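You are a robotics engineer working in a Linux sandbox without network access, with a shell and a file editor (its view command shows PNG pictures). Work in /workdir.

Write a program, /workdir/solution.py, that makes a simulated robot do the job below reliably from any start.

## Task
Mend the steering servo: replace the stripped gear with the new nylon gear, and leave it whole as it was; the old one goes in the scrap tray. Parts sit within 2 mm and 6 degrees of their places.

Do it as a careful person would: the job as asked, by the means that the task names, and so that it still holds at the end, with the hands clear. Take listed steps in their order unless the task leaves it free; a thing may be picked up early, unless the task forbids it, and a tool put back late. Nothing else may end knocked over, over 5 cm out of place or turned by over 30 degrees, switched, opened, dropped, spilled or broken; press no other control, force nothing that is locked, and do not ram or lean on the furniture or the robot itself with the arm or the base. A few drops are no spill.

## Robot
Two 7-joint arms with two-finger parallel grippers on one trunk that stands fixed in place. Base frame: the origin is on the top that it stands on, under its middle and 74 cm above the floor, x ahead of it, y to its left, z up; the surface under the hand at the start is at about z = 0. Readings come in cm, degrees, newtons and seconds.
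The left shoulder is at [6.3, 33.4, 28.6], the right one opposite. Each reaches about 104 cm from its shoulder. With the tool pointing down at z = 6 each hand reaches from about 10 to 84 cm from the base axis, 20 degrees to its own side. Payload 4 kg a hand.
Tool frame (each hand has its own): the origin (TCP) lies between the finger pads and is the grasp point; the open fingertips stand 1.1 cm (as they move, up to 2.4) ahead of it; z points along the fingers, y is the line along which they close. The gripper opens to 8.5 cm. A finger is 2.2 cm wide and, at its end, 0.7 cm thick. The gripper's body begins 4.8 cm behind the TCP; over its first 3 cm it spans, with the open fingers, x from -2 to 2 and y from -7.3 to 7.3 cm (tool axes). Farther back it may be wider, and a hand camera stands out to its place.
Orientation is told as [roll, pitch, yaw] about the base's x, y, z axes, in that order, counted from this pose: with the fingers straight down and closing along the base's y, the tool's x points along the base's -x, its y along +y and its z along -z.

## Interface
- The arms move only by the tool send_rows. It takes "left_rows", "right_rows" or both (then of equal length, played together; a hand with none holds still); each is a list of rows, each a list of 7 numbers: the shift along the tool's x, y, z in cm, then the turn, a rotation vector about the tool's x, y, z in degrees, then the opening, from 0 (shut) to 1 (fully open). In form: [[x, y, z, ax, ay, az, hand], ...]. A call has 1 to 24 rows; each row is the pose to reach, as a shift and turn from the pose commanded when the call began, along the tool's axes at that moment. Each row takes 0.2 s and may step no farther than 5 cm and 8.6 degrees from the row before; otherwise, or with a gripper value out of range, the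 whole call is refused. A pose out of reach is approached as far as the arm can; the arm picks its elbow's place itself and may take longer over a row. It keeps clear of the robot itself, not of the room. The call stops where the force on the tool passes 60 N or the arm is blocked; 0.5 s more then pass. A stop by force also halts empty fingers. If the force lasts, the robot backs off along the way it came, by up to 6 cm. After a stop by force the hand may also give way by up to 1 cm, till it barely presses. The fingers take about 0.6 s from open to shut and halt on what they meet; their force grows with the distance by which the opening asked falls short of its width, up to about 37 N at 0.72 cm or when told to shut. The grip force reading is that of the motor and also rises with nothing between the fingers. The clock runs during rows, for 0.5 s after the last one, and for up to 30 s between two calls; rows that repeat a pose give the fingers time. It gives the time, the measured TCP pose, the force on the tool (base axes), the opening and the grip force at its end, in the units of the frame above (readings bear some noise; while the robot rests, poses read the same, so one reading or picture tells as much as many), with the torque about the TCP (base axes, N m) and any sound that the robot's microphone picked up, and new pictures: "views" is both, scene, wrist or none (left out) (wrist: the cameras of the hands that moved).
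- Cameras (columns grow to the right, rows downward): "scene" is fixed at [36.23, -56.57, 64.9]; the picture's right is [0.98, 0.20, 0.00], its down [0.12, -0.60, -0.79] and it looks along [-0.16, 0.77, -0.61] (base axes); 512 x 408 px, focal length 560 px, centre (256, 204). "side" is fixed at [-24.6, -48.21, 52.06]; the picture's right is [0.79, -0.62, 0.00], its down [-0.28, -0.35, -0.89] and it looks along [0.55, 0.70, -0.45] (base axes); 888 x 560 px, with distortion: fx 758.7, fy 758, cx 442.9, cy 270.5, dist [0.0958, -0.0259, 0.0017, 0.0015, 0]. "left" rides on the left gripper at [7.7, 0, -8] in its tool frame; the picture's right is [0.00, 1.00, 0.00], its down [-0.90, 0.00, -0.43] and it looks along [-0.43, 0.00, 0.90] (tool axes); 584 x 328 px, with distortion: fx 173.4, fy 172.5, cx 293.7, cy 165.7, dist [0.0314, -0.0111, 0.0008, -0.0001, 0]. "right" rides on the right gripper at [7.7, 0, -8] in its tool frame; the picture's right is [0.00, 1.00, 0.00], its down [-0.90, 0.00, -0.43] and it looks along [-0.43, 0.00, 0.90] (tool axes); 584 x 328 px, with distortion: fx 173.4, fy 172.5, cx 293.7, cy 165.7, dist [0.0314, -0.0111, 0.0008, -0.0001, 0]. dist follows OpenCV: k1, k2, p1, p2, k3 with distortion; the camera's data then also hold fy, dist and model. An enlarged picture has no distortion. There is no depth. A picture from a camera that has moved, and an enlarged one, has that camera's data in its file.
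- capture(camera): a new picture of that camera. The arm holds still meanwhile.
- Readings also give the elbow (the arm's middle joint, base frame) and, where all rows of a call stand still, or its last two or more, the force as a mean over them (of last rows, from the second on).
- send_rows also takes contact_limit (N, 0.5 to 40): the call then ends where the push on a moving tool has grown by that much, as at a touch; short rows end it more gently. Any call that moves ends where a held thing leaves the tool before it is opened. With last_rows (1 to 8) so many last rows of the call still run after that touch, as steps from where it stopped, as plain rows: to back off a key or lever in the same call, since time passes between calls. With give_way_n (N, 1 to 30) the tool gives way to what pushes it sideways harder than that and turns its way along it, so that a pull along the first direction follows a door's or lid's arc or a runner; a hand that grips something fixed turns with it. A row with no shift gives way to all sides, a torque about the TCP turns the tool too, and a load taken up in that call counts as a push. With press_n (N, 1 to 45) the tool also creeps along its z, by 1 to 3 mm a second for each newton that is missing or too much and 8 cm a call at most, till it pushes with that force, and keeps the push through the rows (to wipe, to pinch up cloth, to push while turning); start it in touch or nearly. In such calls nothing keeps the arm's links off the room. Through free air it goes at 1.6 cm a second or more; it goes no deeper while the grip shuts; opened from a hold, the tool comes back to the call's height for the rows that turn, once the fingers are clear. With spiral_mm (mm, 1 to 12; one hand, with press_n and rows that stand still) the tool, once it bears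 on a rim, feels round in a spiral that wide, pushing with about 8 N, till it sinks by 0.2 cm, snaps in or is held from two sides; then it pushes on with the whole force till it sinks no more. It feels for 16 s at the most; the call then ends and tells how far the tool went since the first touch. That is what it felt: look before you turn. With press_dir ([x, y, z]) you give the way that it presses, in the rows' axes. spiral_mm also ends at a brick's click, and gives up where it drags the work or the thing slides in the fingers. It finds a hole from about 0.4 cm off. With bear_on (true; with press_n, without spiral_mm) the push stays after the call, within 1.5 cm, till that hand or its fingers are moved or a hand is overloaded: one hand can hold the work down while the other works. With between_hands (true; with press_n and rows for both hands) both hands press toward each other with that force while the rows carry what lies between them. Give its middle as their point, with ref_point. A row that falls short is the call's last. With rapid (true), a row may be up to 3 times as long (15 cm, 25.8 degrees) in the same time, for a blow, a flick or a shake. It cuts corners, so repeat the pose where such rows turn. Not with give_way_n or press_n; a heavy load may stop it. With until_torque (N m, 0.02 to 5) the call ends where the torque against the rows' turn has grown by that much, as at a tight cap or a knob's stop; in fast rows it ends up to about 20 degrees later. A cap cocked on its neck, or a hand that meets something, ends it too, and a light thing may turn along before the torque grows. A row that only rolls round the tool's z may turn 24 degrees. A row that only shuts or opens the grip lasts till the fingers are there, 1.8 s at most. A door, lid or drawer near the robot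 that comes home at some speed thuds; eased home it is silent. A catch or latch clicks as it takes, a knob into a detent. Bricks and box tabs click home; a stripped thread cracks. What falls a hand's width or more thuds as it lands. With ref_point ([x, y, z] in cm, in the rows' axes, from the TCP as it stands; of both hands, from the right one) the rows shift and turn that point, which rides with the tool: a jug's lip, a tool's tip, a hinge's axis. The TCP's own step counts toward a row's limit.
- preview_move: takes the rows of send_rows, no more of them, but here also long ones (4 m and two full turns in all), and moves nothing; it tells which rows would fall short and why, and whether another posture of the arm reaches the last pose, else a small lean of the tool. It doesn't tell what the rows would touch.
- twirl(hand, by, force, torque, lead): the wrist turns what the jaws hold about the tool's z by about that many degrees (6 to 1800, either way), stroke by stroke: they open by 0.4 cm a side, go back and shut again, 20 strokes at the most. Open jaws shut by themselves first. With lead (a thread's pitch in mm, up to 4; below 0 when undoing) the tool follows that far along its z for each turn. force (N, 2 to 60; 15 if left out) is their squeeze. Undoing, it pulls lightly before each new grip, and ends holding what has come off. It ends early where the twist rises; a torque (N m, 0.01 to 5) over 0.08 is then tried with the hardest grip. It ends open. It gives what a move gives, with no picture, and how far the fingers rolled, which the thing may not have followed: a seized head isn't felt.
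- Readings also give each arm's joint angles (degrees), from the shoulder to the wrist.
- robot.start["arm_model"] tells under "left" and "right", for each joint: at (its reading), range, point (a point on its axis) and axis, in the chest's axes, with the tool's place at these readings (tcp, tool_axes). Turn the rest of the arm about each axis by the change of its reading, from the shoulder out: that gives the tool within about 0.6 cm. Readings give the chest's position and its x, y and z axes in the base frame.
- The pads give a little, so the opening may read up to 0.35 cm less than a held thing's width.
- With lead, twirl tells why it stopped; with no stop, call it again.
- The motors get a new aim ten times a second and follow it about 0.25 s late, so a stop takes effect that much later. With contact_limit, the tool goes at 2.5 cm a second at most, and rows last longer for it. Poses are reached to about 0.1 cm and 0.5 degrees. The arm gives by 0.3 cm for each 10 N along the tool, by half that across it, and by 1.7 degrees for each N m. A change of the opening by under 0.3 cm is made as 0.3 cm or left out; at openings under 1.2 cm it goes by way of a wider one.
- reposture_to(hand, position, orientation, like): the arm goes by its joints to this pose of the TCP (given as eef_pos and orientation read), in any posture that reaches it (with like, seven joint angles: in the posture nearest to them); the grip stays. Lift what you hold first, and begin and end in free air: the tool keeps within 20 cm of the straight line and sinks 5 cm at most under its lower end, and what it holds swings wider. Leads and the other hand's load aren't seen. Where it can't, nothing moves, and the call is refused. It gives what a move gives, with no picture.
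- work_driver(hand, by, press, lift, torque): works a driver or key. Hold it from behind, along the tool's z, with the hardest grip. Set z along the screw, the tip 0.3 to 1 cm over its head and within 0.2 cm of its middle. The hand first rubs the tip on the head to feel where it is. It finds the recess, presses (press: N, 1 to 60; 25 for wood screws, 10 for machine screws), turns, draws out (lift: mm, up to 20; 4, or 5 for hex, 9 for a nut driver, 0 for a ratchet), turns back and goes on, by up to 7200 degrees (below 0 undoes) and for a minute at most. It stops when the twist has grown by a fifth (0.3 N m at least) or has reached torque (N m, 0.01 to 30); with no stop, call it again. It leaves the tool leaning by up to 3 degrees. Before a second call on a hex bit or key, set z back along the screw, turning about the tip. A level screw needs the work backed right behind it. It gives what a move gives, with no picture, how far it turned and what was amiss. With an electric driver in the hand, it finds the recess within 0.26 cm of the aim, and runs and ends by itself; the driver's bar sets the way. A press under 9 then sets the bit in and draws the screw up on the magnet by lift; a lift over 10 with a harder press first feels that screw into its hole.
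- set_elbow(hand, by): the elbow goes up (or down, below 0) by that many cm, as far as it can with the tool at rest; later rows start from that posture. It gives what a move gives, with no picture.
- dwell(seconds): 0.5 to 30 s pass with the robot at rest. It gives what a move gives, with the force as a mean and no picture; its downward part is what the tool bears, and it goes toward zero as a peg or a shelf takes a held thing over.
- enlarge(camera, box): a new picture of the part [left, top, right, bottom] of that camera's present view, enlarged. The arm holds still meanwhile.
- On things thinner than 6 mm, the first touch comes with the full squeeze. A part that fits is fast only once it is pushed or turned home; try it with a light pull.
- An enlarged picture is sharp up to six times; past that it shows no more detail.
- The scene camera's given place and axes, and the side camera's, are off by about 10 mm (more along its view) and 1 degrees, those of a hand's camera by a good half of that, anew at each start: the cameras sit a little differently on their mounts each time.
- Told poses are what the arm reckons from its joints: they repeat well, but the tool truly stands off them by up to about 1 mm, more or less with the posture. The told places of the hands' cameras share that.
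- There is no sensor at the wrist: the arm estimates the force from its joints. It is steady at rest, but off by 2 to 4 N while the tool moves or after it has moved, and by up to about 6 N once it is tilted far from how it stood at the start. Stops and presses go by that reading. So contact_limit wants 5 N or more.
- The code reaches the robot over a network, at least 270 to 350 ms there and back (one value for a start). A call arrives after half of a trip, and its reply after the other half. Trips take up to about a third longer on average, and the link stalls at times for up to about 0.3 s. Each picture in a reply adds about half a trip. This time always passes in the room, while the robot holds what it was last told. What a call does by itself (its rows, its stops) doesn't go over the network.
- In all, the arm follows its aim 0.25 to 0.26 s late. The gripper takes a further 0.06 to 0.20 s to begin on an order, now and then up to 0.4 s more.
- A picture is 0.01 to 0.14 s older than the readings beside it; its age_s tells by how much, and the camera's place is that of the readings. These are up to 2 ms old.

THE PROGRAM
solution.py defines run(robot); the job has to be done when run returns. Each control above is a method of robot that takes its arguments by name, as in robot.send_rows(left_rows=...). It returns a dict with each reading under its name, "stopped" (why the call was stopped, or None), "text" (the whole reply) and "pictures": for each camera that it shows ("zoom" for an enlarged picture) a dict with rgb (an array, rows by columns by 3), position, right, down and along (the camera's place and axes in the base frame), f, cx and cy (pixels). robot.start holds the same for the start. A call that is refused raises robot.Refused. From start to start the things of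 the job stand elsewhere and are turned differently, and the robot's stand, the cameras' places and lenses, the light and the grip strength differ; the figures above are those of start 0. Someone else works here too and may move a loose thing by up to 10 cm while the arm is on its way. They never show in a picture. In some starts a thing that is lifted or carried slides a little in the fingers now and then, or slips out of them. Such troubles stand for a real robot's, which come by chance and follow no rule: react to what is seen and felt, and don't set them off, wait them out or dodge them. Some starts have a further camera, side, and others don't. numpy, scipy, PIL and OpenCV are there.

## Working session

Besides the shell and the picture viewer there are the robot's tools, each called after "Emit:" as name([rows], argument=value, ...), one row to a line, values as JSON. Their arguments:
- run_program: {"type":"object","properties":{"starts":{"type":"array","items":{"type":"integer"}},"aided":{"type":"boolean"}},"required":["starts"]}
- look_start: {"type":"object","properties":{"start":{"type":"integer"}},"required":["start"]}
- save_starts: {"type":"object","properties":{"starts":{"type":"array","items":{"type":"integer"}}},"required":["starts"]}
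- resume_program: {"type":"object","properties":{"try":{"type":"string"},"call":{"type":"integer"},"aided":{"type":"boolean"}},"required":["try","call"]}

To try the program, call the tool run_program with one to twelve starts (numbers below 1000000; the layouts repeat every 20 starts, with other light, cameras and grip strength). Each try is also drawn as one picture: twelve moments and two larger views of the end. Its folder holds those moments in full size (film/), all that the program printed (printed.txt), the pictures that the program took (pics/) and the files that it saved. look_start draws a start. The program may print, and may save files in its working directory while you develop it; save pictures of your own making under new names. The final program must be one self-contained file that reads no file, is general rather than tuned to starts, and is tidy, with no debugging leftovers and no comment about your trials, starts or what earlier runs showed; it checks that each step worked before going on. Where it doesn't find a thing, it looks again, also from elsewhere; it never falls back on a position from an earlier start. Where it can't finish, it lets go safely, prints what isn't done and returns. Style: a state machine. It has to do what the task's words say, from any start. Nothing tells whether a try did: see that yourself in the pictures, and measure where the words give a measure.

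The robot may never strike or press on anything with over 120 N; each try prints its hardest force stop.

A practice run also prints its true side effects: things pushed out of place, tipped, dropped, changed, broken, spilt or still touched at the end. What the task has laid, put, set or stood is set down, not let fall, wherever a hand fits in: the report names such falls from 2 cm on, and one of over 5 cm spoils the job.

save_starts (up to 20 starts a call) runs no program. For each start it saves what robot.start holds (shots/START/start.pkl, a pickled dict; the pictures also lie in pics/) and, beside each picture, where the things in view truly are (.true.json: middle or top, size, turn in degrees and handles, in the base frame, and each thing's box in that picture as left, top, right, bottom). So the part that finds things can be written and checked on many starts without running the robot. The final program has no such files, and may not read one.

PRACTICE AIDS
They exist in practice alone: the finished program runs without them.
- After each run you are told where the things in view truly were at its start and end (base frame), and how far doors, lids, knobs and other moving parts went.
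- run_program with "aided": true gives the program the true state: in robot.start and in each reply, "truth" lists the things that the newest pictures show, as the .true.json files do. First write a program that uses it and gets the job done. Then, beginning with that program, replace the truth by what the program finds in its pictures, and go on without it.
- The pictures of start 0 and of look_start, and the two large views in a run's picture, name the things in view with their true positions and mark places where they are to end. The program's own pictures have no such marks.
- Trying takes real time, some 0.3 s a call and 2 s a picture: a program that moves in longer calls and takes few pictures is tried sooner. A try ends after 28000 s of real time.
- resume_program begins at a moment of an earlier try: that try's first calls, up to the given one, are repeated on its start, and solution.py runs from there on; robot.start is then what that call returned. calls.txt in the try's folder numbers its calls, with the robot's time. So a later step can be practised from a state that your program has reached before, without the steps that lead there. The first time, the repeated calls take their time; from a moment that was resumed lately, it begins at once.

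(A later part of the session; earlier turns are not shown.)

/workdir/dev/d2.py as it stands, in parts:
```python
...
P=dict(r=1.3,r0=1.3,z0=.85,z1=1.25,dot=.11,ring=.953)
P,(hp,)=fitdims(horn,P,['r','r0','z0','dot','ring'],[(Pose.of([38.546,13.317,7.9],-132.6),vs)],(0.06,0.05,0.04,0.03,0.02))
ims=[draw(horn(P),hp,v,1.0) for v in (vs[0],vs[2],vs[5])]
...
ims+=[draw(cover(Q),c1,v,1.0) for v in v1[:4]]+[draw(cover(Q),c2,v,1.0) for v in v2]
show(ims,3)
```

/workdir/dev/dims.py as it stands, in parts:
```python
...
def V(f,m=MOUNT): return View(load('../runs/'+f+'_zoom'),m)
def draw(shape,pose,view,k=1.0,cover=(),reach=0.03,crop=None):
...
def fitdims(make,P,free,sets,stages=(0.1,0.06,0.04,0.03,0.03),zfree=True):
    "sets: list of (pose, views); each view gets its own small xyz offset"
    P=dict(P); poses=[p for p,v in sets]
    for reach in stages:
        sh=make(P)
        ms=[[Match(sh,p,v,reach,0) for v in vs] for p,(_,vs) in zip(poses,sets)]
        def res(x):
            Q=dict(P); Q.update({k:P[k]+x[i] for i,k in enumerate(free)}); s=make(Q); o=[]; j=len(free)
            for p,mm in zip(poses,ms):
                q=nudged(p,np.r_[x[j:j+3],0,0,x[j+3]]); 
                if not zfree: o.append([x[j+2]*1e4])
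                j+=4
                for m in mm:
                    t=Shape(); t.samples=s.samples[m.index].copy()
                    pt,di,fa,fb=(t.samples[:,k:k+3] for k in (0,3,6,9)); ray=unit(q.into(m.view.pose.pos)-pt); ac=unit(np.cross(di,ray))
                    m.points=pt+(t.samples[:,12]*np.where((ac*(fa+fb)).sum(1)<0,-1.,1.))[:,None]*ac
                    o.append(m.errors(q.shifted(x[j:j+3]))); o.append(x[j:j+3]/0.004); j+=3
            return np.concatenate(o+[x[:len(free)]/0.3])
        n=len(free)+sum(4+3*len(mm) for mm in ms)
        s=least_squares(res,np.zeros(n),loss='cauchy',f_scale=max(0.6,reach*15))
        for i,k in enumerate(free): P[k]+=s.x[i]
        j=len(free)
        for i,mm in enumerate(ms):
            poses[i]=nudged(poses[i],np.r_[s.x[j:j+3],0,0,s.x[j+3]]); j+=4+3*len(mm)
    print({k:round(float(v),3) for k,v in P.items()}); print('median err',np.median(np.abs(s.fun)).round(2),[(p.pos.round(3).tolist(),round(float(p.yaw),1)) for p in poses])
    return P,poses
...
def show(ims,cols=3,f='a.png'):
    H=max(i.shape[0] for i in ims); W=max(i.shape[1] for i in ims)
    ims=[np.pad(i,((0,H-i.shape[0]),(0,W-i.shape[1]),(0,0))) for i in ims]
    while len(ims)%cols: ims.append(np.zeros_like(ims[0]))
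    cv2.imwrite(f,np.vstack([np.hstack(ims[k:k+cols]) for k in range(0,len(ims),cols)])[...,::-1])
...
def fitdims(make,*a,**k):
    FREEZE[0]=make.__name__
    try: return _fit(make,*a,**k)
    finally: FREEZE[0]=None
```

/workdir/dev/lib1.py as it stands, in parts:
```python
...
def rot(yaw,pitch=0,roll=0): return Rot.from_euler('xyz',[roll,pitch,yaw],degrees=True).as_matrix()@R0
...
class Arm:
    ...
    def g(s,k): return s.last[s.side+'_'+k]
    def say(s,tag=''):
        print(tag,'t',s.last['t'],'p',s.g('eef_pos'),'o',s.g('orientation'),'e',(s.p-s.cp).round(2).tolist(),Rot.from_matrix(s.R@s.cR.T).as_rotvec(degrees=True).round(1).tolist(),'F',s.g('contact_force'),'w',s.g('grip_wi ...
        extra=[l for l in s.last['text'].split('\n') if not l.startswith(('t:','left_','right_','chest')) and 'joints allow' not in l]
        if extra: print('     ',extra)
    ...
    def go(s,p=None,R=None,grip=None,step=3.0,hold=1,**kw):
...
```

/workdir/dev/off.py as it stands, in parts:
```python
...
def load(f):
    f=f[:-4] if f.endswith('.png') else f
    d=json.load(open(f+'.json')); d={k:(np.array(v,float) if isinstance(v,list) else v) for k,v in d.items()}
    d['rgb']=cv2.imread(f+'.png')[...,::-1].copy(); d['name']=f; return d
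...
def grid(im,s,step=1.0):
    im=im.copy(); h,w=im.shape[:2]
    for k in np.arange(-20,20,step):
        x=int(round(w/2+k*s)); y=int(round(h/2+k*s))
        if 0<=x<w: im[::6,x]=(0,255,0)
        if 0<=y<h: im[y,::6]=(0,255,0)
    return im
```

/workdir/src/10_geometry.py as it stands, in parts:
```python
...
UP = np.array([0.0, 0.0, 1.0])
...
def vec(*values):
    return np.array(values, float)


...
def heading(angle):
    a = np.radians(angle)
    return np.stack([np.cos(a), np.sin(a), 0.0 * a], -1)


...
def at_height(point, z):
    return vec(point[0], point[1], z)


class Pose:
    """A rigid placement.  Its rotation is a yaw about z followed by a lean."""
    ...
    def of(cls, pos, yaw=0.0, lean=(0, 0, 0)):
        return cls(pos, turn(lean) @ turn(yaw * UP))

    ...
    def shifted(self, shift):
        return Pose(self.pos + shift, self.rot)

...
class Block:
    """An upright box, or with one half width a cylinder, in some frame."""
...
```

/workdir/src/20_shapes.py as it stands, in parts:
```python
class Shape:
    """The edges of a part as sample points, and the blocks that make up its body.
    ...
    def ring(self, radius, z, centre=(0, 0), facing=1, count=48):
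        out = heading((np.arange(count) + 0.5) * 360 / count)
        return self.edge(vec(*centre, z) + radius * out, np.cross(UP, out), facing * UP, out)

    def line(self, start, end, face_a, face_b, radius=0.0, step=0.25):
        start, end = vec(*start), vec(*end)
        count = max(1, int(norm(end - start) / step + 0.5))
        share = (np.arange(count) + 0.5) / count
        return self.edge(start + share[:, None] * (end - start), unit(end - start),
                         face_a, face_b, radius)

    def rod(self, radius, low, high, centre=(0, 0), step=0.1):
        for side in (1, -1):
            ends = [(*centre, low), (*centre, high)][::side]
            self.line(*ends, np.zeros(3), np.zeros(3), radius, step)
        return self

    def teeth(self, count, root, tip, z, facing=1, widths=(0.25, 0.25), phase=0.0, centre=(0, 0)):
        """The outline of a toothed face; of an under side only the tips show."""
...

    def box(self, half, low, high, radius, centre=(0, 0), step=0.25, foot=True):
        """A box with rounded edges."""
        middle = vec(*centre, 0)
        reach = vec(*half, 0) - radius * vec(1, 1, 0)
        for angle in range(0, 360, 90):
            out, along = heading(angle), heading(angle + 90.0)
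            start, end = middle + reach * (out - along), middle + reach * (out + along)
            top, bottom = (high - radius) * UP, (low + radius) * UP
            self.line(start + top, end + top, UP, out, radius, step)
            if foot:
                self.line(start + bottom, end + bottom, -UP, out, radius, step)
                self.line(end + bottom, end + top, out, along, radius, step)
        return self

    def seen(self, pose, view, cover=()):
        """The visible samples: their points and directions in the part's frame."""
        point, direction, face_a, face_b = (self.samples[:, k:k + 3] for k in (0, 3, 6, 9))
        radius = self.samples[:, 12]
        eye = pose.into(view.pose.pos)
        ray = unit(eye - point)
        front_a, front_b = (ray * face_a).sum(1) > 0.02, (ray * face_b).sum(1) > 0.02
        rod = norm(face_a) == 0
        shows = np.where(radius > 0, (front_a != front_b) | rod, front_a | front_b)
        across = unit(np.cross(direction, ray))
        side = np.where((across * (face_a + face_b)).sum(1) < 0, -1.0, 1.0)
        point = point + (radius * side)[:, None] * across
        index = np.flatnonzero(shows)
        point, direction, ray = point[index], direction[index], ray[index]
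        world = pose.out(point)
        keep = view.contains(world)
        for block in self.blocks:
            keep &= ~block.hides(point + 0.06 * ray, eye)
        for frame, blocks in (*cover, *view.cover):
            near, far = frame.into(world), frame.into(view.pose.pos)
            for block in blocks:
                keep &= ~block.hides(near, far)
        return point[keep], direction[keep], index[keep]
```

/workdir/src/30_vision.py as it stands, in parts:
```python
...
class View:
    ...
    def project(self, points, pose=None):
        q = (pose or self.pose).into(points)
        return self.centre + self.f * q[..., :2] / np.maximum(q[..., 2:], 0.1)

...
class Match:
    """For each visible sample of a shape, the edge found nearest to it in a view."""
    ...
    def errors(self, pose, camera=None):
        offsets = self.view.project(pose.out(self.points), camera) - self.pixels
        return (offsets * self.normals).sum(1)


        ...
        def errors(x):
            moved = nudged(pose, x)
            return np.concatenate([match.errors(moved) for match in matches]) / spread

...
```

View /workdir/dev/a.png

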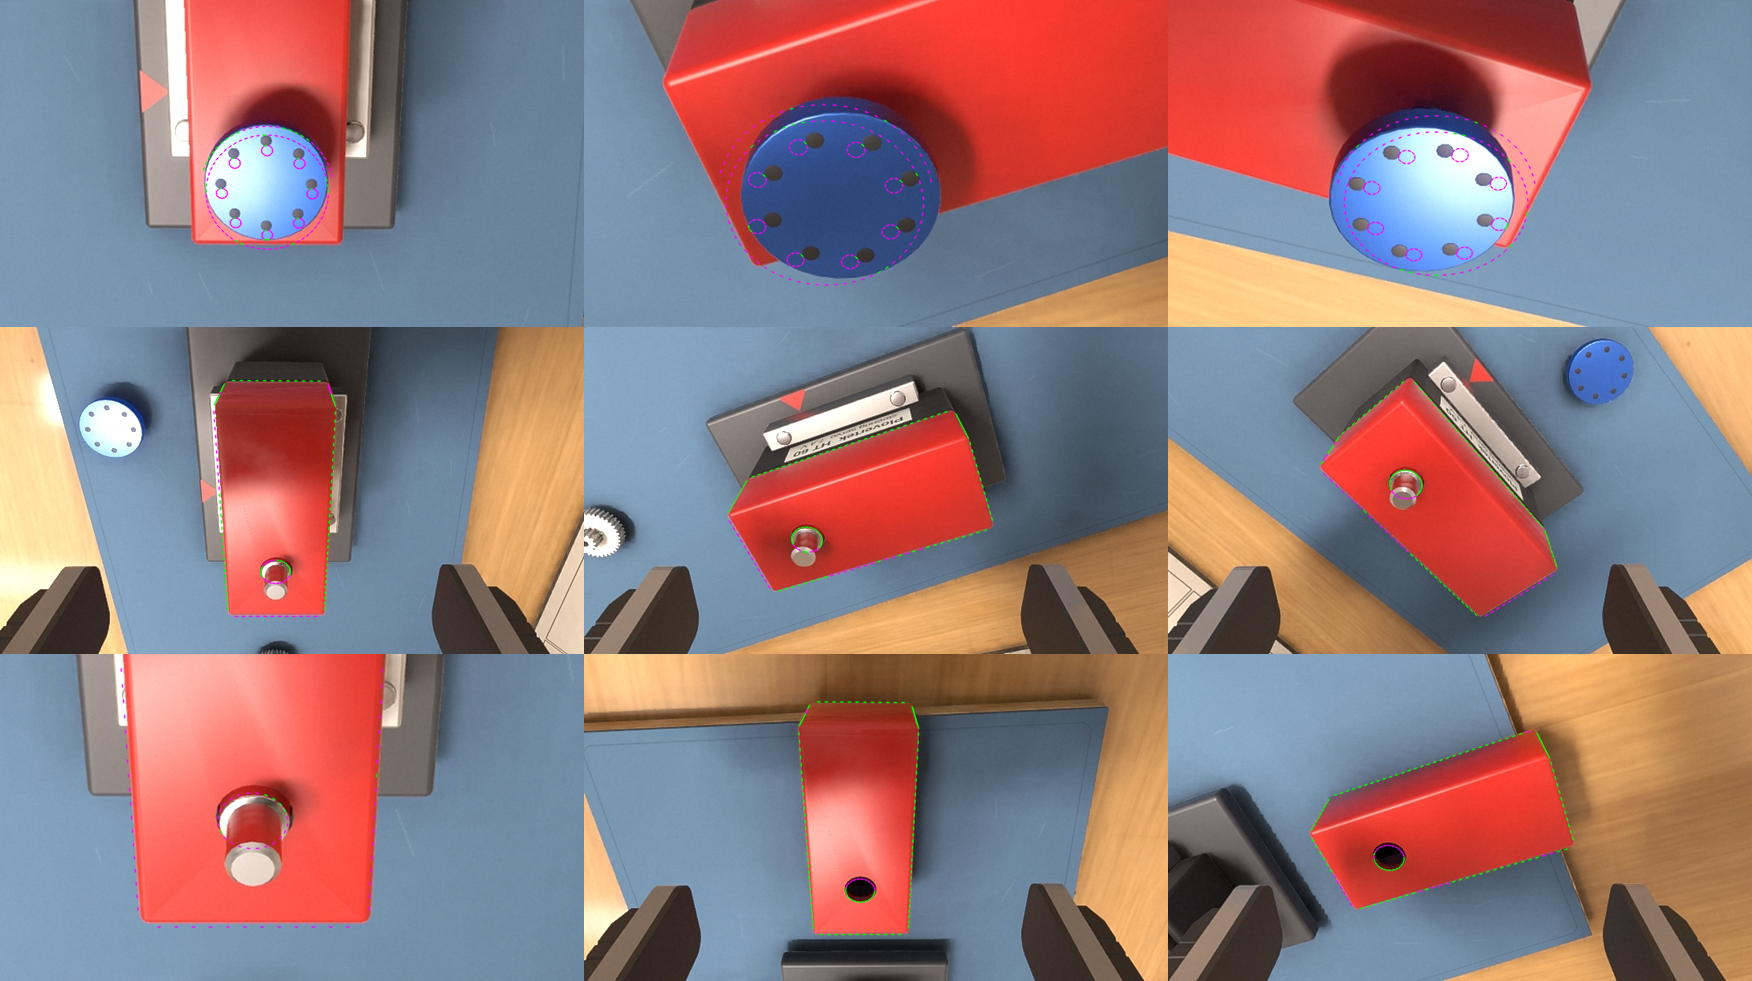

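```bash
cd /workdir/dev; python - <<'E'
import re
s=open('../src/20_shapes.py').read()
a=s.index('    def box('); b=s.index('    def seen(')
s=s[:a]+'''    def box(self, half, low, high, radius, centre=(0, 0), step=0.25, foot=True):
        """A box whose top and upright edges are rounded."""
        middle = vec(*centre, 0)
        reach = vec(*half, 0) - radius * vec(1, 1, 0)
        for angle in range(0, 360, 90):
            out, along = heading(angle), heading(angle + 90.0)
            start, end = middle + reach * (out - along), middle + reach * (out + along)
            top, rim = (high - radius) * UP, low * UP + radius * out
            self.line(start + top, end + top, UP, out, radius, step)
            if foot:
                self.line(start + rim, end + rim, -UP, out, 0.0, step)
                self.line(end + low * UP, end + top, out, along, radius, step)
        return self

'''+s[b:]
open('../src/20_shapes.py','w').write(s)
E
sed -i "s/38.546,13.317,7.9/38.69,13.48,7.9/; s/(0.06,0.05,0.04,0.03,0.02))/(0.08,0.05,0.04,0.03,0.02))/; s/^show(ims,3)/show(ims[:3]+[ims[4],ims[6],ims[7]],3)/" d2.py; python d2.py
cat > d3.py <<'E'
from dims import *
from off import rect,grid
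# rectified views of the bare servo at several heights
import off
def rectv(v,c,z,yaw,size,s):
    w,h=size; u=heading(yaw); n=heading(yaw+90.)
    a,b=np.meshgrid((np.arange(int(w*s))+.5)/s-w/2,h/2-(np.arange(int(h*s))+.5)/s)
    X=at_height(c,z)+a[...,None]*u+b[...,None]*n
    uv=v.project(X).astype(np.float32)
    return cv2.remap(v.rgb,uv[...,0],uv[...,1],cv2.INTER_CUBIC)
vs=[V('007_start2/pics/%d'%k) for k in (112,115,119)]
c=vec(39.69,14.59,0)
ims=[]
for z in (2.1,3.2,5.5):
    for v in vs: ims.append(grid(rectv(v,c,z,-132.6,(13,8.4),40),40))
show(ims,3,'b.png')
E
python d3.py
```

```text
{'r': 1.289, 'r0': 1.297, 'z0': 0.833, 'z1': 1.25, 'dot': 0.115, 'ring': 0.954}
median err 0.18 [([38.666, 13.472, 7.888], -132.7)]
{'a': 4.017, 'b': 1.753, 'h': 2.5, 'lo': 0.102, 'rad': 0.16, 'hole': 0.527, 'hx': 1.894}
median err 0.16 [([39.936, 14.865, 5.145], -132.7), ([48.287, 24.045, 1.071], -132.9)]
```

View /workdir/dev/b.png

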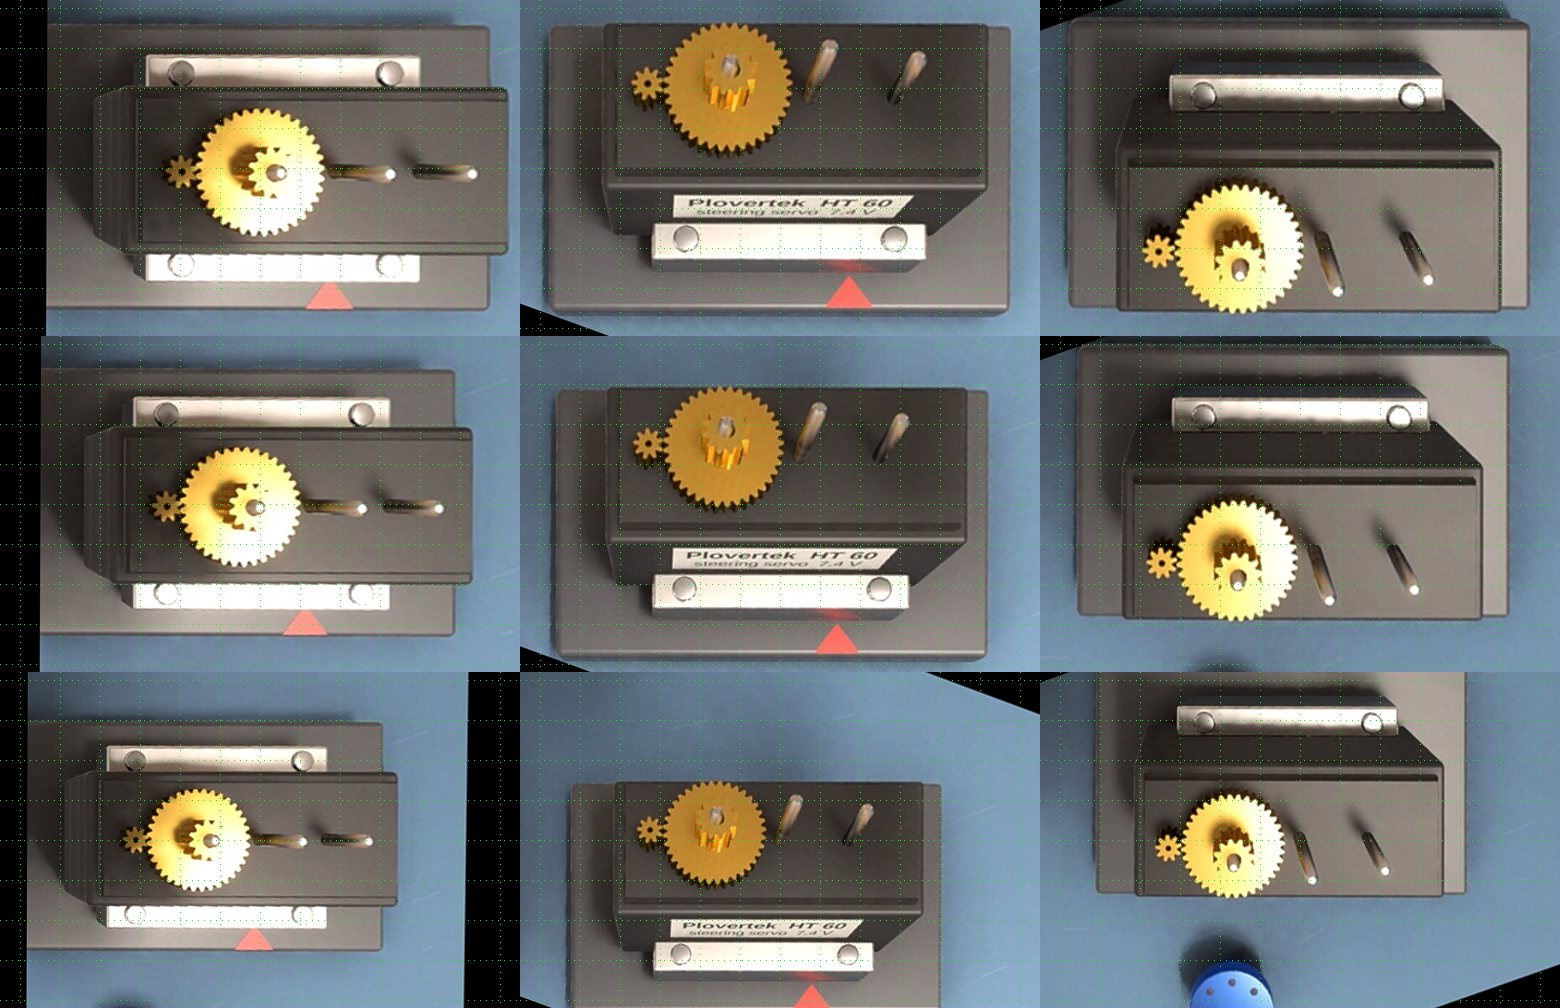

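```bash
cd /workdir/dev; cat > d4.py <<'E'
from dims import *
def servo(P):
    cx=P['cx']
    s=Shape(Block((5.7,3.5),0,P['pz']-.05,(cx,0)),Block((P['ba'],P['bb']),0,P['bz'],(cx,0)),Block((3.7,1.5),0,4.4,(cx,0)),Block(1.15,4.4,P['gz']-.02,(-1.7,0)),Block(.42,4.4,P['gz2']-.02,(-1.7,0)),
       *[Block((P['ca']-.05,.4),0,P['cz']-.05,(cx,y*2.2)) for y in (1,-1)])
    s.box((P['pa'],P['pb']),0,P['pz'],P['pr'],(cx,0),foot=False)
    for y in (1,-1):
        s.box((P['ca'],P['cb']),P['pz'],P['cz'],P['cr'],(cx,y*P['cy']),foot=False)
        for x in (1,-1): s.ring(P['sr'],P['sz'],(cx+x*P['sx'],y*P['sy']),count=16)
    a=(P['tx'],-P['ty'],P['pz'])
    for x in (1,-1): s.line((P['tx']+x*P['tw'],-3.5,P['pz']),a,UP,UP,step=.12)
    s.teeth(36,1.15,1.258,P['gz'],1,(.27,.18),P['gph']*10,(-1.7,0)).teeth(12,.388,.494,P['gz2'],1,(.28,.23),P['pph']*10,(-1.7,0))
    s.teeth(9,P['mroot'],P['mtip'],P['mz'],1,(.28,.23),P['mph']*10,(P['mx'],0))
    s.rod(P['pin'],4.6,5.9,(P['p2'],0)).rod(P['pin'],4.6,5.5,(P['p3'],0))
    return s
P=dict(cx=-.2,pa=5.8,pb=3.6,pz=.8,pr=.15,ba=3.95,bb=1.7,bz=4.1,ca=3.2,cb=.45,cz=2.2,cr=.05,cy=2.2,sr=.3,sz=2.34,sx=2.4,sy=2.2,tx=1.7,ty=2.75,tw=.55,gz=4.83,gph=0,gz2=5.45,pph=0,mroot=.27,mtip=.38,mz=4.82,mph=0,mx=-3.25,pin=.15,p2=0,p3=1.7)
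vs=[V('007_start2/pics/%d'%k) for k in (112,115,119,111,114,118)]
pose=Pose.of([39.69,14.59,1.1],-132.6)
for key,rng in (('gph',np.arange(-.5,.5,.1)),('pph',np.arange(-1.5,1.5,.2)),('mph',np.arange(-2,2,.3))):
    sc=[sum(len(Match(servo({**P,key:x}),pose,v,0.02,0).index) for v in vs[3:]) for x in rng]; P[key]=rng[np.argmax(sc)]; print(key,sc)
P,(pose,)=fitdims(servo,P,[k for k in P if k not in('ba','bb','bz','cr','pr')],[(pose,vs)],(0.15,0.1,0.06,0.04,0.03),zfree=False)
show([draw(servo(P),pose,v,1.0) for v in vs],3)
E
python d4.py
```

```text
gph [420, 361, 321, 300, 296, 322, 346, 373, 440, 435]
pph [446, 452, 443, 439, 439, 432, 439, 441, 443, 446, 445, 450, 451, 455, 451]
mph [467, 457, 452, 454, 457, 456, 456, 454, 454, 456, 462, 468, 468, 467]
{'cx': -0.088, 'pa': 5.845, 'pb': 3.58, 'pz': 1.093, 'pr': 0.15, 'ba': 3.95, 'bb': 1.7, 'bz': 4.1, 'ca': 3.275, 'cb': 0.447, 'cz': 2.201, 'cr': 0.05, 'cy': 2.186, 'sr': 0.314, 'sz': 2.48, 'sx': 2.373, 'sy': 2.159, 'tx': 1.693, 'ty': 2.686, 'tw': 0.605, 'gz': 4.775, 'gph': 0.38, 'gz2': 5.363, 'pph': 1.139, 'mroot': 0.23, 'mtip': 0.314, 'mz': 4.871, 'mph': 1.494, 'mx': -3.262, 'pin': 0.145, 'p2': -0.048, 'p3': 1.646}
median err 0.24 [([39.706, 14.596, 1.1], -132.7)]
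```

View /workdir/dev/a.png

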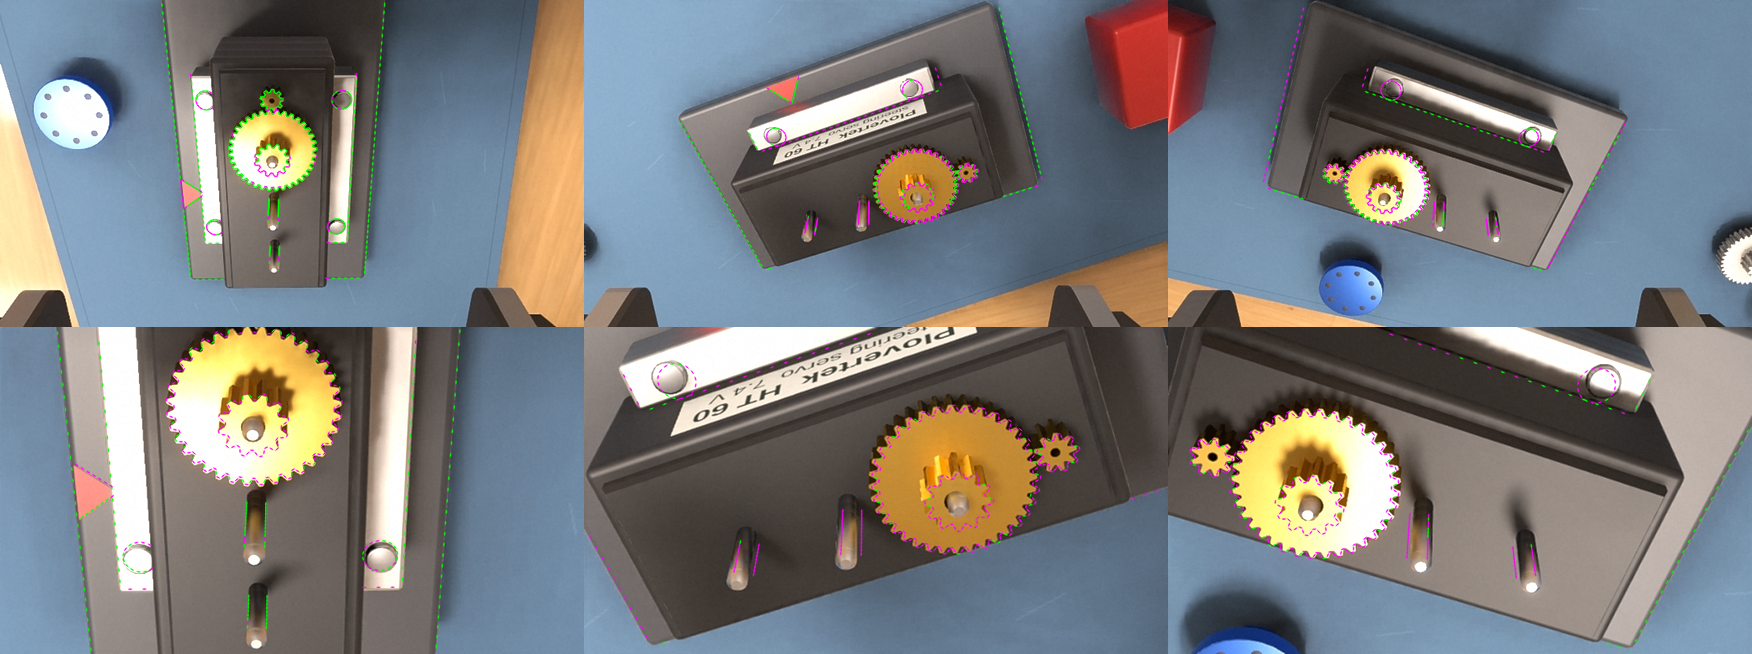

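```bash
cd /workdir/dev; python - <<'E'
s=open('dims.py').read()
s=s.replace("o.append(m.errors(q.shifted(x[j:j+3]))); o.append(x[j:j+3]/0.004)","e=m.errors(q.shifted(x[j:j+3])); fs=max(0.6,reach*15); o.append(np.sign(e)*fs*np.sqrt(np.log1p((e/fs)**2))); o.append(x[j:j+3]/0.004)")
s=s.replace("s=least_squares(res,np.zeros(n),loss='cauchy',f_scale=max(0.6,reach*15))","s=least_squares(res,np.zeros(n),max_nfev=25)")
s=s.replace("    print({k:round","    print('view offsets',np.abs(s.x[len(free)+4:]).max().round(3))\n    print({k:round")
open('dims.py','w').write(s)
E
sed -i "s/pose=Pose.of(\[39.69,14.59,1.1\],-132.6)/pose=Pose.of(vec(39.706,14.596,1.1)+0.11*heading(-132.7),-132.7)/; s/cx=-.2,pa=5.8,pb=3.6,pz=.8/cx=-.2,pa=5.8,pb=3.6,pz=1.0/; s/(0.15,0.1,0.06,0.04,0.03),zfree/(0.08,0.08,0.06,0.04,0.03),zfree/; s/; print(key,sc)//" d4.py; python d4.py
```

```text
view offsets 0.003
{'cx': -0.189, 'pa': 5.82, 'pb': 3.609, 'pz': 1.014, 'pr': 0.15, 'ba': 3.95, 'bb': 1.7, 'bz': 4.1, 'ca': 3.345, 'cb': 0.432, 'cz': 2.135, 'cr': 0.05, 'cy': 2.22, 'sr': 0.301, 'sz': 2.424, 'sx': 2.436, 'sy': 2.19, 'tx': 1.666, 'ty': 2.697, 'tw': 0.594, 'gz': 4.848, 'gph': -0.105, 'gz2': 5.458, 'pph': -0.467, 'mroot': 0.221, 'mtip': 0.332, 'mz': 4.815, 'mph': -0.514, 'mx': -3.236, 'pin': 0.15, 'p2': -0.075, 'p3': 1.629}
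median err 0.32 [([39.644, 14.522, 1.1], -132.8)]
```

View /workdir/dev/a.png

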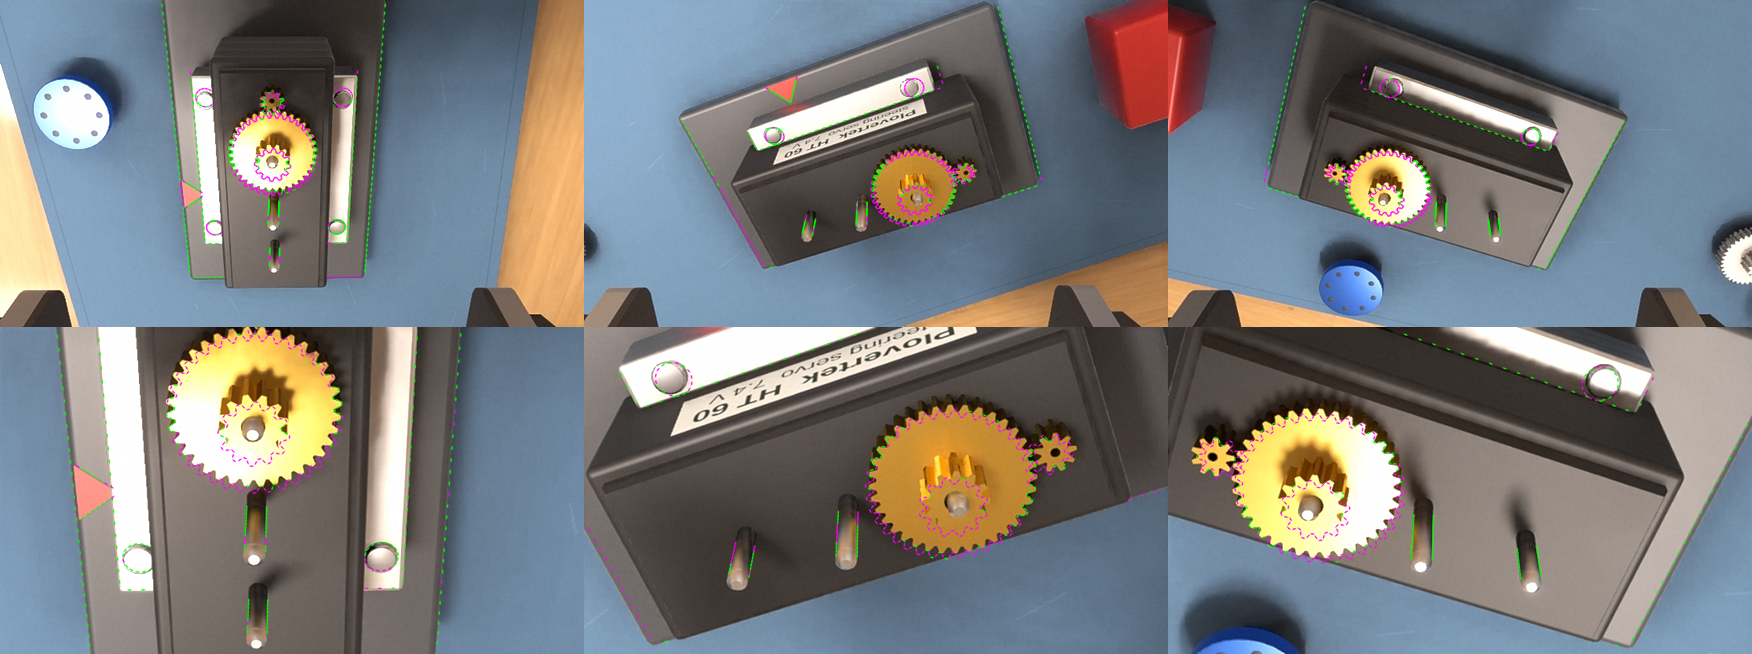

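```bash
cd /workdir/dev; sed -i "s/pose=Pose.of(vec(39.706,14.596,1.1)+0.11\*heading(-132.7),-132.7)/pose=Pose.of([39.693,14.576,1.1],-132.75)/; s/(cx,y\*P\['cy'\])/(P['ccx'],y*P['cy'])/; s/(cx+x\*P\['sx'\]/(P['ccx']+x*P['sx']/; s/cx=-.2,/cx=-.1,ccx=0,/; s/(0.08,0.08,0.06,0.04,0.03),zfree/(0.06,0.05,0.04,0.03,0.03),zfree/; s/'cr','pr')/'cr','pr','p2')/; s/tx=1.7/tx=1.73/; s/gz=4.83/gz=4.8/; s/gz2=5.45/gz2=5.4/;s/mroot=.27,mtip=.38/mroot=.23,mtip=.33/" d4.py; python d4.py
```

```text
view offsets 0.008
{'cx': -0.127, 'ccx': -0.006, 'pa': 5.821, 'pb': 3.606, 'pz': 1.019, 'pr': 0.15, 'ba': 3.95, 'bb': 1.7, 'bz': 4.1, 'ca': 3.219, 'cb': 0.431, 'cz': 2.145, 'cr': 0.05, 'cy': 2.218, 'sr': 0.315, 'sz': 2.277, 'sx': 2.406, 'sy': 2.199, 'tx': 1.72, 'ty': 2.697, 'tw': 0.587, 'gz': 4.736, 'gph': 0.379, 'gz2': 5.325, 'pph': 1.142, 'mroot': 0.222, 'mtip': 0.32, 'mz': 4.828, 'mph': 1.493, 'mx': -3.268, 'pin': 0.151, 'p2': 0.0, 'p3': 1.693}
median err 0.26 [([39.684, 14.568, 1.1], -132.7)]
```

View /workdir/dev/a.png

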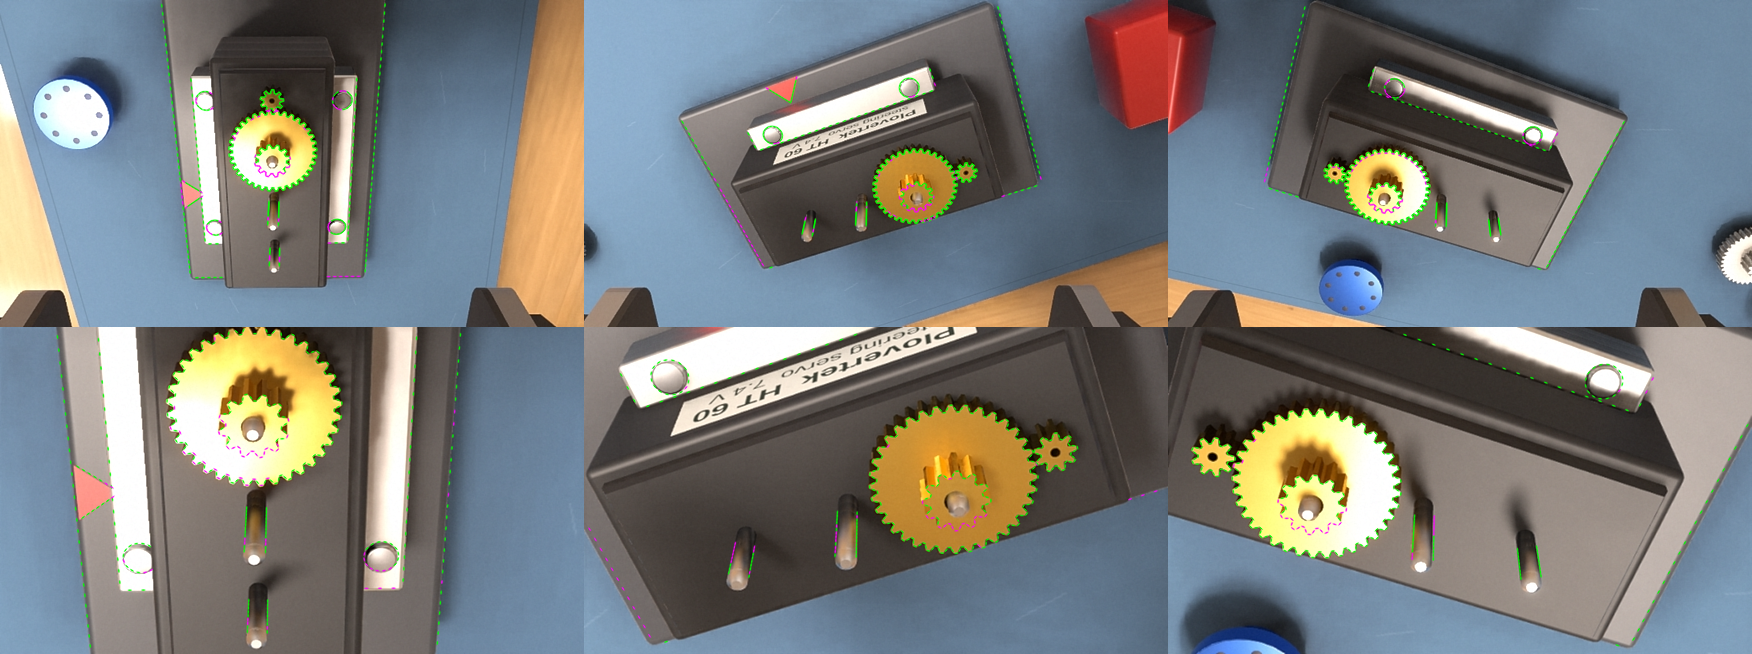

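```bash
cd /workdir/dev; grep -n "tray" ../runs/005_start2/printed.txt | head -3; python - <<'E'
import json
for t in json.load(open('/workdir/shots/2/pics/000_scene.true.json'))['things']: print(t)
E
cat > d5.py <<'E'
from dims import *
def peg(P):
    s=Shape(Block(P['r']-.03,0,P['h']-.02),Block(.13,0,1.45))
    s.ring(P['r'],P['h']).ring(P['r'],0,facing=-1).rod(P['pin'],.7,1.3)
    return s
vs=[V('006_start2/pics/%03d'%k) for k in (51,53,56)]
P=dict(r=.95,h=.55,pin=.15)
P,(pose,)=fitdims(peg,P,list(P),[(Pose.of([26.209,3.938,1.1]),vs)],(0.1,0.06,0.04,0.03),zfree=False)
ims=[draw(peg(P),pose,v,1.0) for v in vs]
ims+=[V('007_start2/pics/108').rgb, V('007_start2/pics/124').rgb,V('007_start2/pics/137').rgb]
show(ims,3)
E
python d5.py; grep -n "124\|^12[0-9]" ../runs/007_start2/calls.txt | head; cat ../runs/007_start2/pics/124_zoom.json
```

```text
{'name': 'steering servo', 'centre': [39.9, 14.8, 4.2], 'size': [11.6, 7.2, 6.2], 'yaw': -132.0, 'tilt': 0, 'foot_top_z': [1.1, 7.3], 'box': [216, 194, 294, 248]}
{'name': 'nylon gear', 'centre': [30.4, 4.8, 1.9], 'size': [2.3, 2.3, 1.6], 'yaw': 139.0, 'tilt': 0, 'foot_top_z': [1.1, 2.7], 'box': [305, 258, 321, 273]}
{'name': 'gear cover', 'centre': [40.0, 14.9, 6.5], 'size': [8.0, 3.5, 2.5], 'yaw': -132.0, 'tilt': 0, 'foot_top_z': [5.2, 7.7], 'box': [229, 173, 278, 220]}
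{'name': 'blue servo horn', 'centre': [38.7, 13.5, 8.5], 'size': [2.6, 2.6, 1.3], 'yaw': -132.0, 'tilt': 0, 'foot_top_z': [7.9, 9.2], 'box': [253, 185, 270, 200]}
{'name': 'scrap tray', 'top': [23.0, -3.4, 1.5], 'size': [7.6, 6.0], 'yaw': -162.0}
{'name': 'leaflet', 'centre': [49.5, -11.4, 13.3], 'size': [42.0, 19.3, 26.5], 'yaw': -137.0, 'tilt': 0, 'foot_top_z': [0.0, 26.5], 'box': [287, 0, 512, 295]}
{'name': 'teal club t-shirt', 'centre': [69.5, 43.9, 4.3], 'corners': [[57.2, 38.5, 0.5], [68.1, 32.9, 5.4], [82.4, 46.9, 0.4], [66.3, 58.0, 0.2]], 'top_z': 12.9, 'own_corners': [[77.9, 53.2, 0.9], [69.2, 41.3, 0.2], [69.0, 58.2, 0.3], [79.7, 45.3, 0.1]], 'lies_open': 0.13, 'neck': [58.3, 36.7, 1.1], 'box': [54, 37, 175, 144]}
{'name': 'scrap tray', 'centre': [23.0, -3.4, 2.4], 'size': [8.5, 7.0, 2.6], 'yaw': -162.0, 'tilt': 0, 'foot_top_z': [1.1, 3.7], 'box': [338, 276, 403, 342]}
{'name': 'repair board', 'centre': [36.0, 10.3, 1.4], 'size': [44.0, 19.0, 2.7], 'yaw': -129.0, 'tilt': 0, 'foot_top_z': [0.0, 2.7], 'box': [151, 145, 426, 367]}
view offsets 0.003
{'r': 1.049, 'h': 0.496, 'pin': 0.139}
median err 0.45 [([26.204, 3.946, 1.1], -31.0)]
71:71 124.5 s send_rows
{"position": [35.47, 10.39, 11.64], "right": [0.7419, -0.6705, -0.0001], "down": [-0.6051, -0.6697, 0.4305], "along": [-0.2887, -0.3193, -0.9026], "f": 860.7, "cx": 297.8, "cy": -41.1, "age_s": 0.104}
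```

View /workdir/dev/a.png

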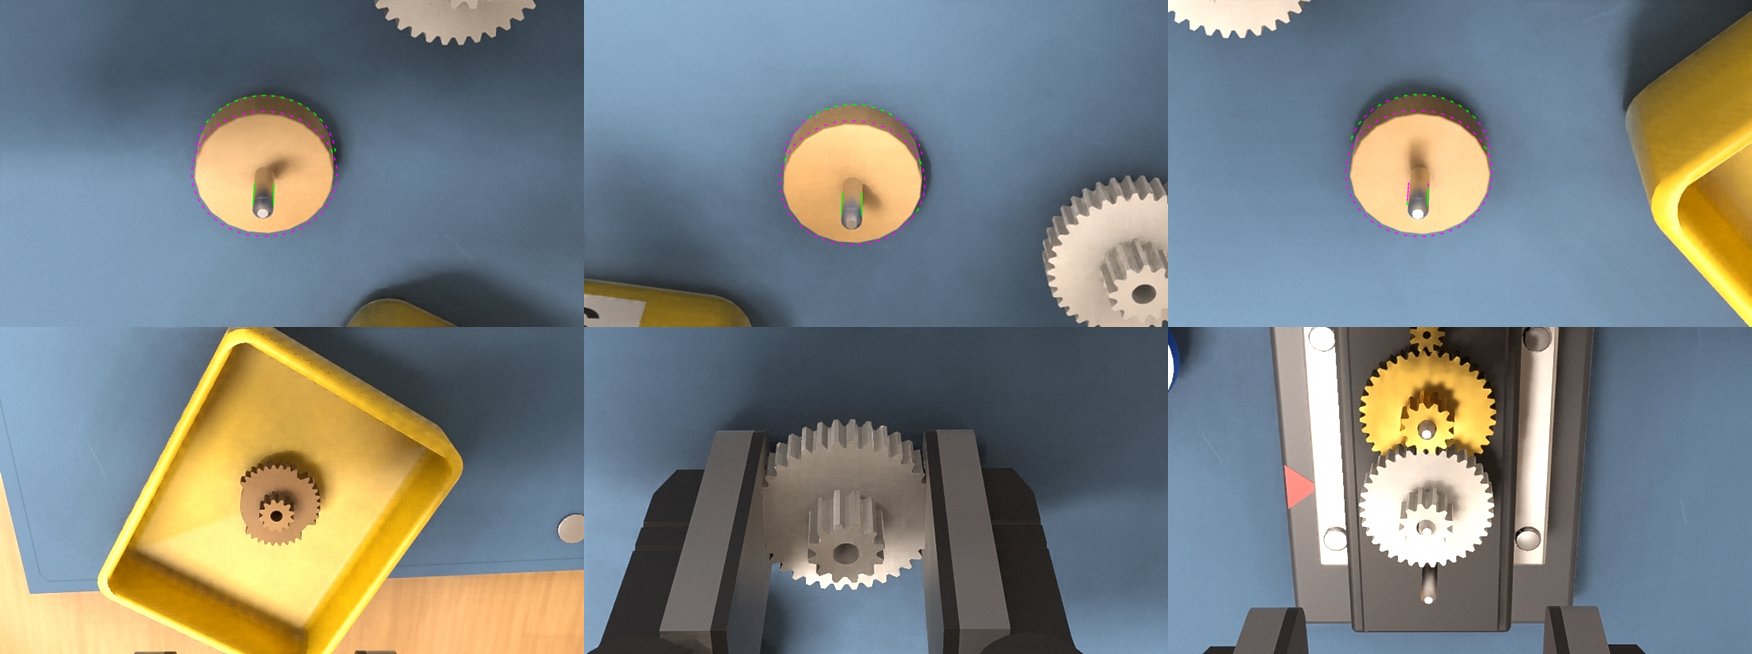

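```bash
cd /workdir/dev; cat > d5.py <<'E'
from dims import *
def peg(P):
    s=Shape(Block(P['r']-.03,0,P['h']-.02),Block(.13,0,1.45))
    s.ring(P['r'],P['h']).ring(P['r0'],0,facing=-1).rod(P['pin'],.7,1.3)
    return s
vs=[V('006_start2/pics/%03d'%k) for k in (51,53,56)]
P=dict(r=.99,r0=1,h=.62,pin=.15)
P,(pose,)=fitdims(peg,P,list(P),[(Pose.of([26.209,3.938,1.1]),vs)],(0.05,0.05,0.04,0.03),zfree=False)
ims=[draw(peg(P),pose,v,1.0) for v in vs[:2]]
def tray(P):
    s=Shape(Block((4.0,3.3),0,.35),*[Block((.15,3.3),0,2.5,(x*4.03,0)) for x in (1,-1)],*[Block((4,.15),0,2.5,(0,x*3.25)) for x in (1,-1)])
    s.box((P['a'],P['b']),0,2.6,.25)
    for ang,h,l in ((0,P['ia'],2.7),(180,P['ia'],2.7),(90,P['ib'],3.5),(270,P['ib'],3.5)):
        o,al=heading(ang),heading(ang+90.)
        s.line(o*h-al*l+2.55*UP,o*h+al*l+2.55*UP,UP,-o)
    return s
vs=[V('007_start2/pics/108')]
Q=dict(a=4.25,b=3.5,ia=3.85,ib=3.05)
Q,(pose,)=fitdims(tray,Q,list(Q),[(Pose.of([23,-3.4,1.1],-162),vs)],(0.2,0.12,0.06,0.04),zfree=False)
ims+=[draw(tray(Q),pose,v,1.0) for v in vs]
show(ims,3)
import pickle
for k in (0,1,7):
    s=pickle.load(open(f'../shots/{k}/start.pkl','rb')); m=s['arm_model']['right']
    print([ (j['range']) for j in m['joints']] if 'joints' in m else m.keys(), s['chest position'])
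    print(m if k==0 else '')
print(s.keys(), {k:v for k,v in s['pictures']['right'].items() if k!='rgb'})
E
python d5.py; cat > t7.py <<'E'
def run(robot):
    a=Arm(robot,'right'); b=Arm(robot,'left')
    for box in ([0,0,584,328],[250,120,330,200],[200,60,300,260],[280,150,310,180]):
        p=robot.enlarge(camera='right',box=box)['pictures']['zoom']; print(box,p['rgb'].shape,p['f'],p['cx'],p['cy'])
    r=robot.preview_move(right_rows=[[25,-28,-25,0,0,0,1]]); print({k:v for k,v in r.items() if k!='pictures'})
    r=robot.preview_move(right_rows=[[35,-10,30,0,0,0,1]]); print(r['text'])
    for h,s in ((b,1),(a,-1)):
        h.go(h.cp+[0,0,8]); h.go([20,36*s,50],rot(-100 if s>0 else -100)); h.say()
        for z in (55,60,65):
            h.go([20,36*s,z]); h.say(); print(h.g('joint angles'),h.g('elbow'))
        if s>0: robot.capture(camera='scene')
    a.go([25,0,34],rot(-90)); a.say(); robot.enlarge(camera='right',box=[0,0,584,328])
    a.go([18,0,22],rot(-90)); a.say(); robot.enlarge(camera='right',box=[0,0,584,328])
    a.go([20,-10,22],rot(-135)); a.say(); robot.enlarge(camera='right',box=[0,0,584,328])
E
cat lib1.py t7.py > ../solution.py
```

```text
view offsets 0.007
{'r': 1.026, 'r0': 1.073, 'h': 0.492, 'pin': 0.138}
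median err 0.25 [([26.201, 3.942, 1.1], -25.7)]
view offsets 0.0
{'a': 4.154, 'b': 3.529, 'ia': 3.881, 'ib': 3.225}
median err 0.11 [([23.023, -3.446, 1.1], -162.7)]
dict_keys(['at', 'range', 'point', 'axis', 'slides', 'tcp', 'tool_axes']) [-0.03, -0.01, 28.59]
{'at': [23.41, 21.99, -14.61, 68.42, 5.49, 90.23, 143.09], 'range': [[-175.0, 175.0], [-126.0, 126.0], [-175.0, 175.0], [2.0, 145.0], [-175.0, 175.0], [-117.0, 117.0], [-175.0, 175.0]], 'point': [[6.0, -33.0, -12.83], [6.21, -33.49, 0.0], [13.7, -30.95, 19.51], [20.54, -27.31, 39.08], [36.81, -14.27, 39.22], [45.27, -7.89, 39.27], [45.27, -7.89, 22.52]], 'axis': [[0.0, 0.0, 1.0], [-0.3973, 0.9177, 0.0], [-0.3436, -0.1487, -0.9273], [-0.599, 0.7952, 0.0944], [-0.799, -0.6014, -0.0041], [-0.6014, 0.799, -0.0012], [-0.0008, 0.0009, 1.0]], 'slides': [False, False, False, False, False, False, False], 'tcp': [45.28, -7.9, 8.32], 'tool_axes': [[-1.0, -0.001, -0.0008], [-0.001, 1.0, -0.0009], [0.0008, -0.0009, -1.0]]}
dict_keys(['at', 'range', 'point', 'axis', 'slides', 'tcp', 'tool_axes']) [0.01, 0.0, 28.59]

dict_keys(['at', 'range', 'point', 'axis', 'slides', 'tcp', 'tool_axes']) [-0.0, 0.01, 28.59]

dict_keys(['stopped', 'text', 't', 'left_eef_pos', 'left_orientation', 'left_contact_force', 'left_moment', 'left_grip_width', 'left_grasp_force', 'left_joint angles', 'left_elbow', 'right_eef_pos', 'right_orientation', 'right_contact_force', 'right_moment', 'right_grip_width', 'right_grasp_force', 'right_joint angles', 'right_elbow', 'chest position', 'chest axes', 'pictures', 'arm_model']) {'position': array([29.74, -4.29, 40.6 ]), 'right': array([0.0019, 1.    , 0.0014]), 'down': array([ 0.9024, -0.0024,  0.4309]), 'along': array([ 4.309e-01,  4.000e-04, -9.024e-01]), 'f': 173.4, 'cx': 293.7, 'cy': 165.7, 'fy': 172.5, 'dist':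 array([ 0.0314, -0.0111,  0.0008, -0.0001,  0.    ]), 'model': 'radial', 'age_s': 0.104}
```

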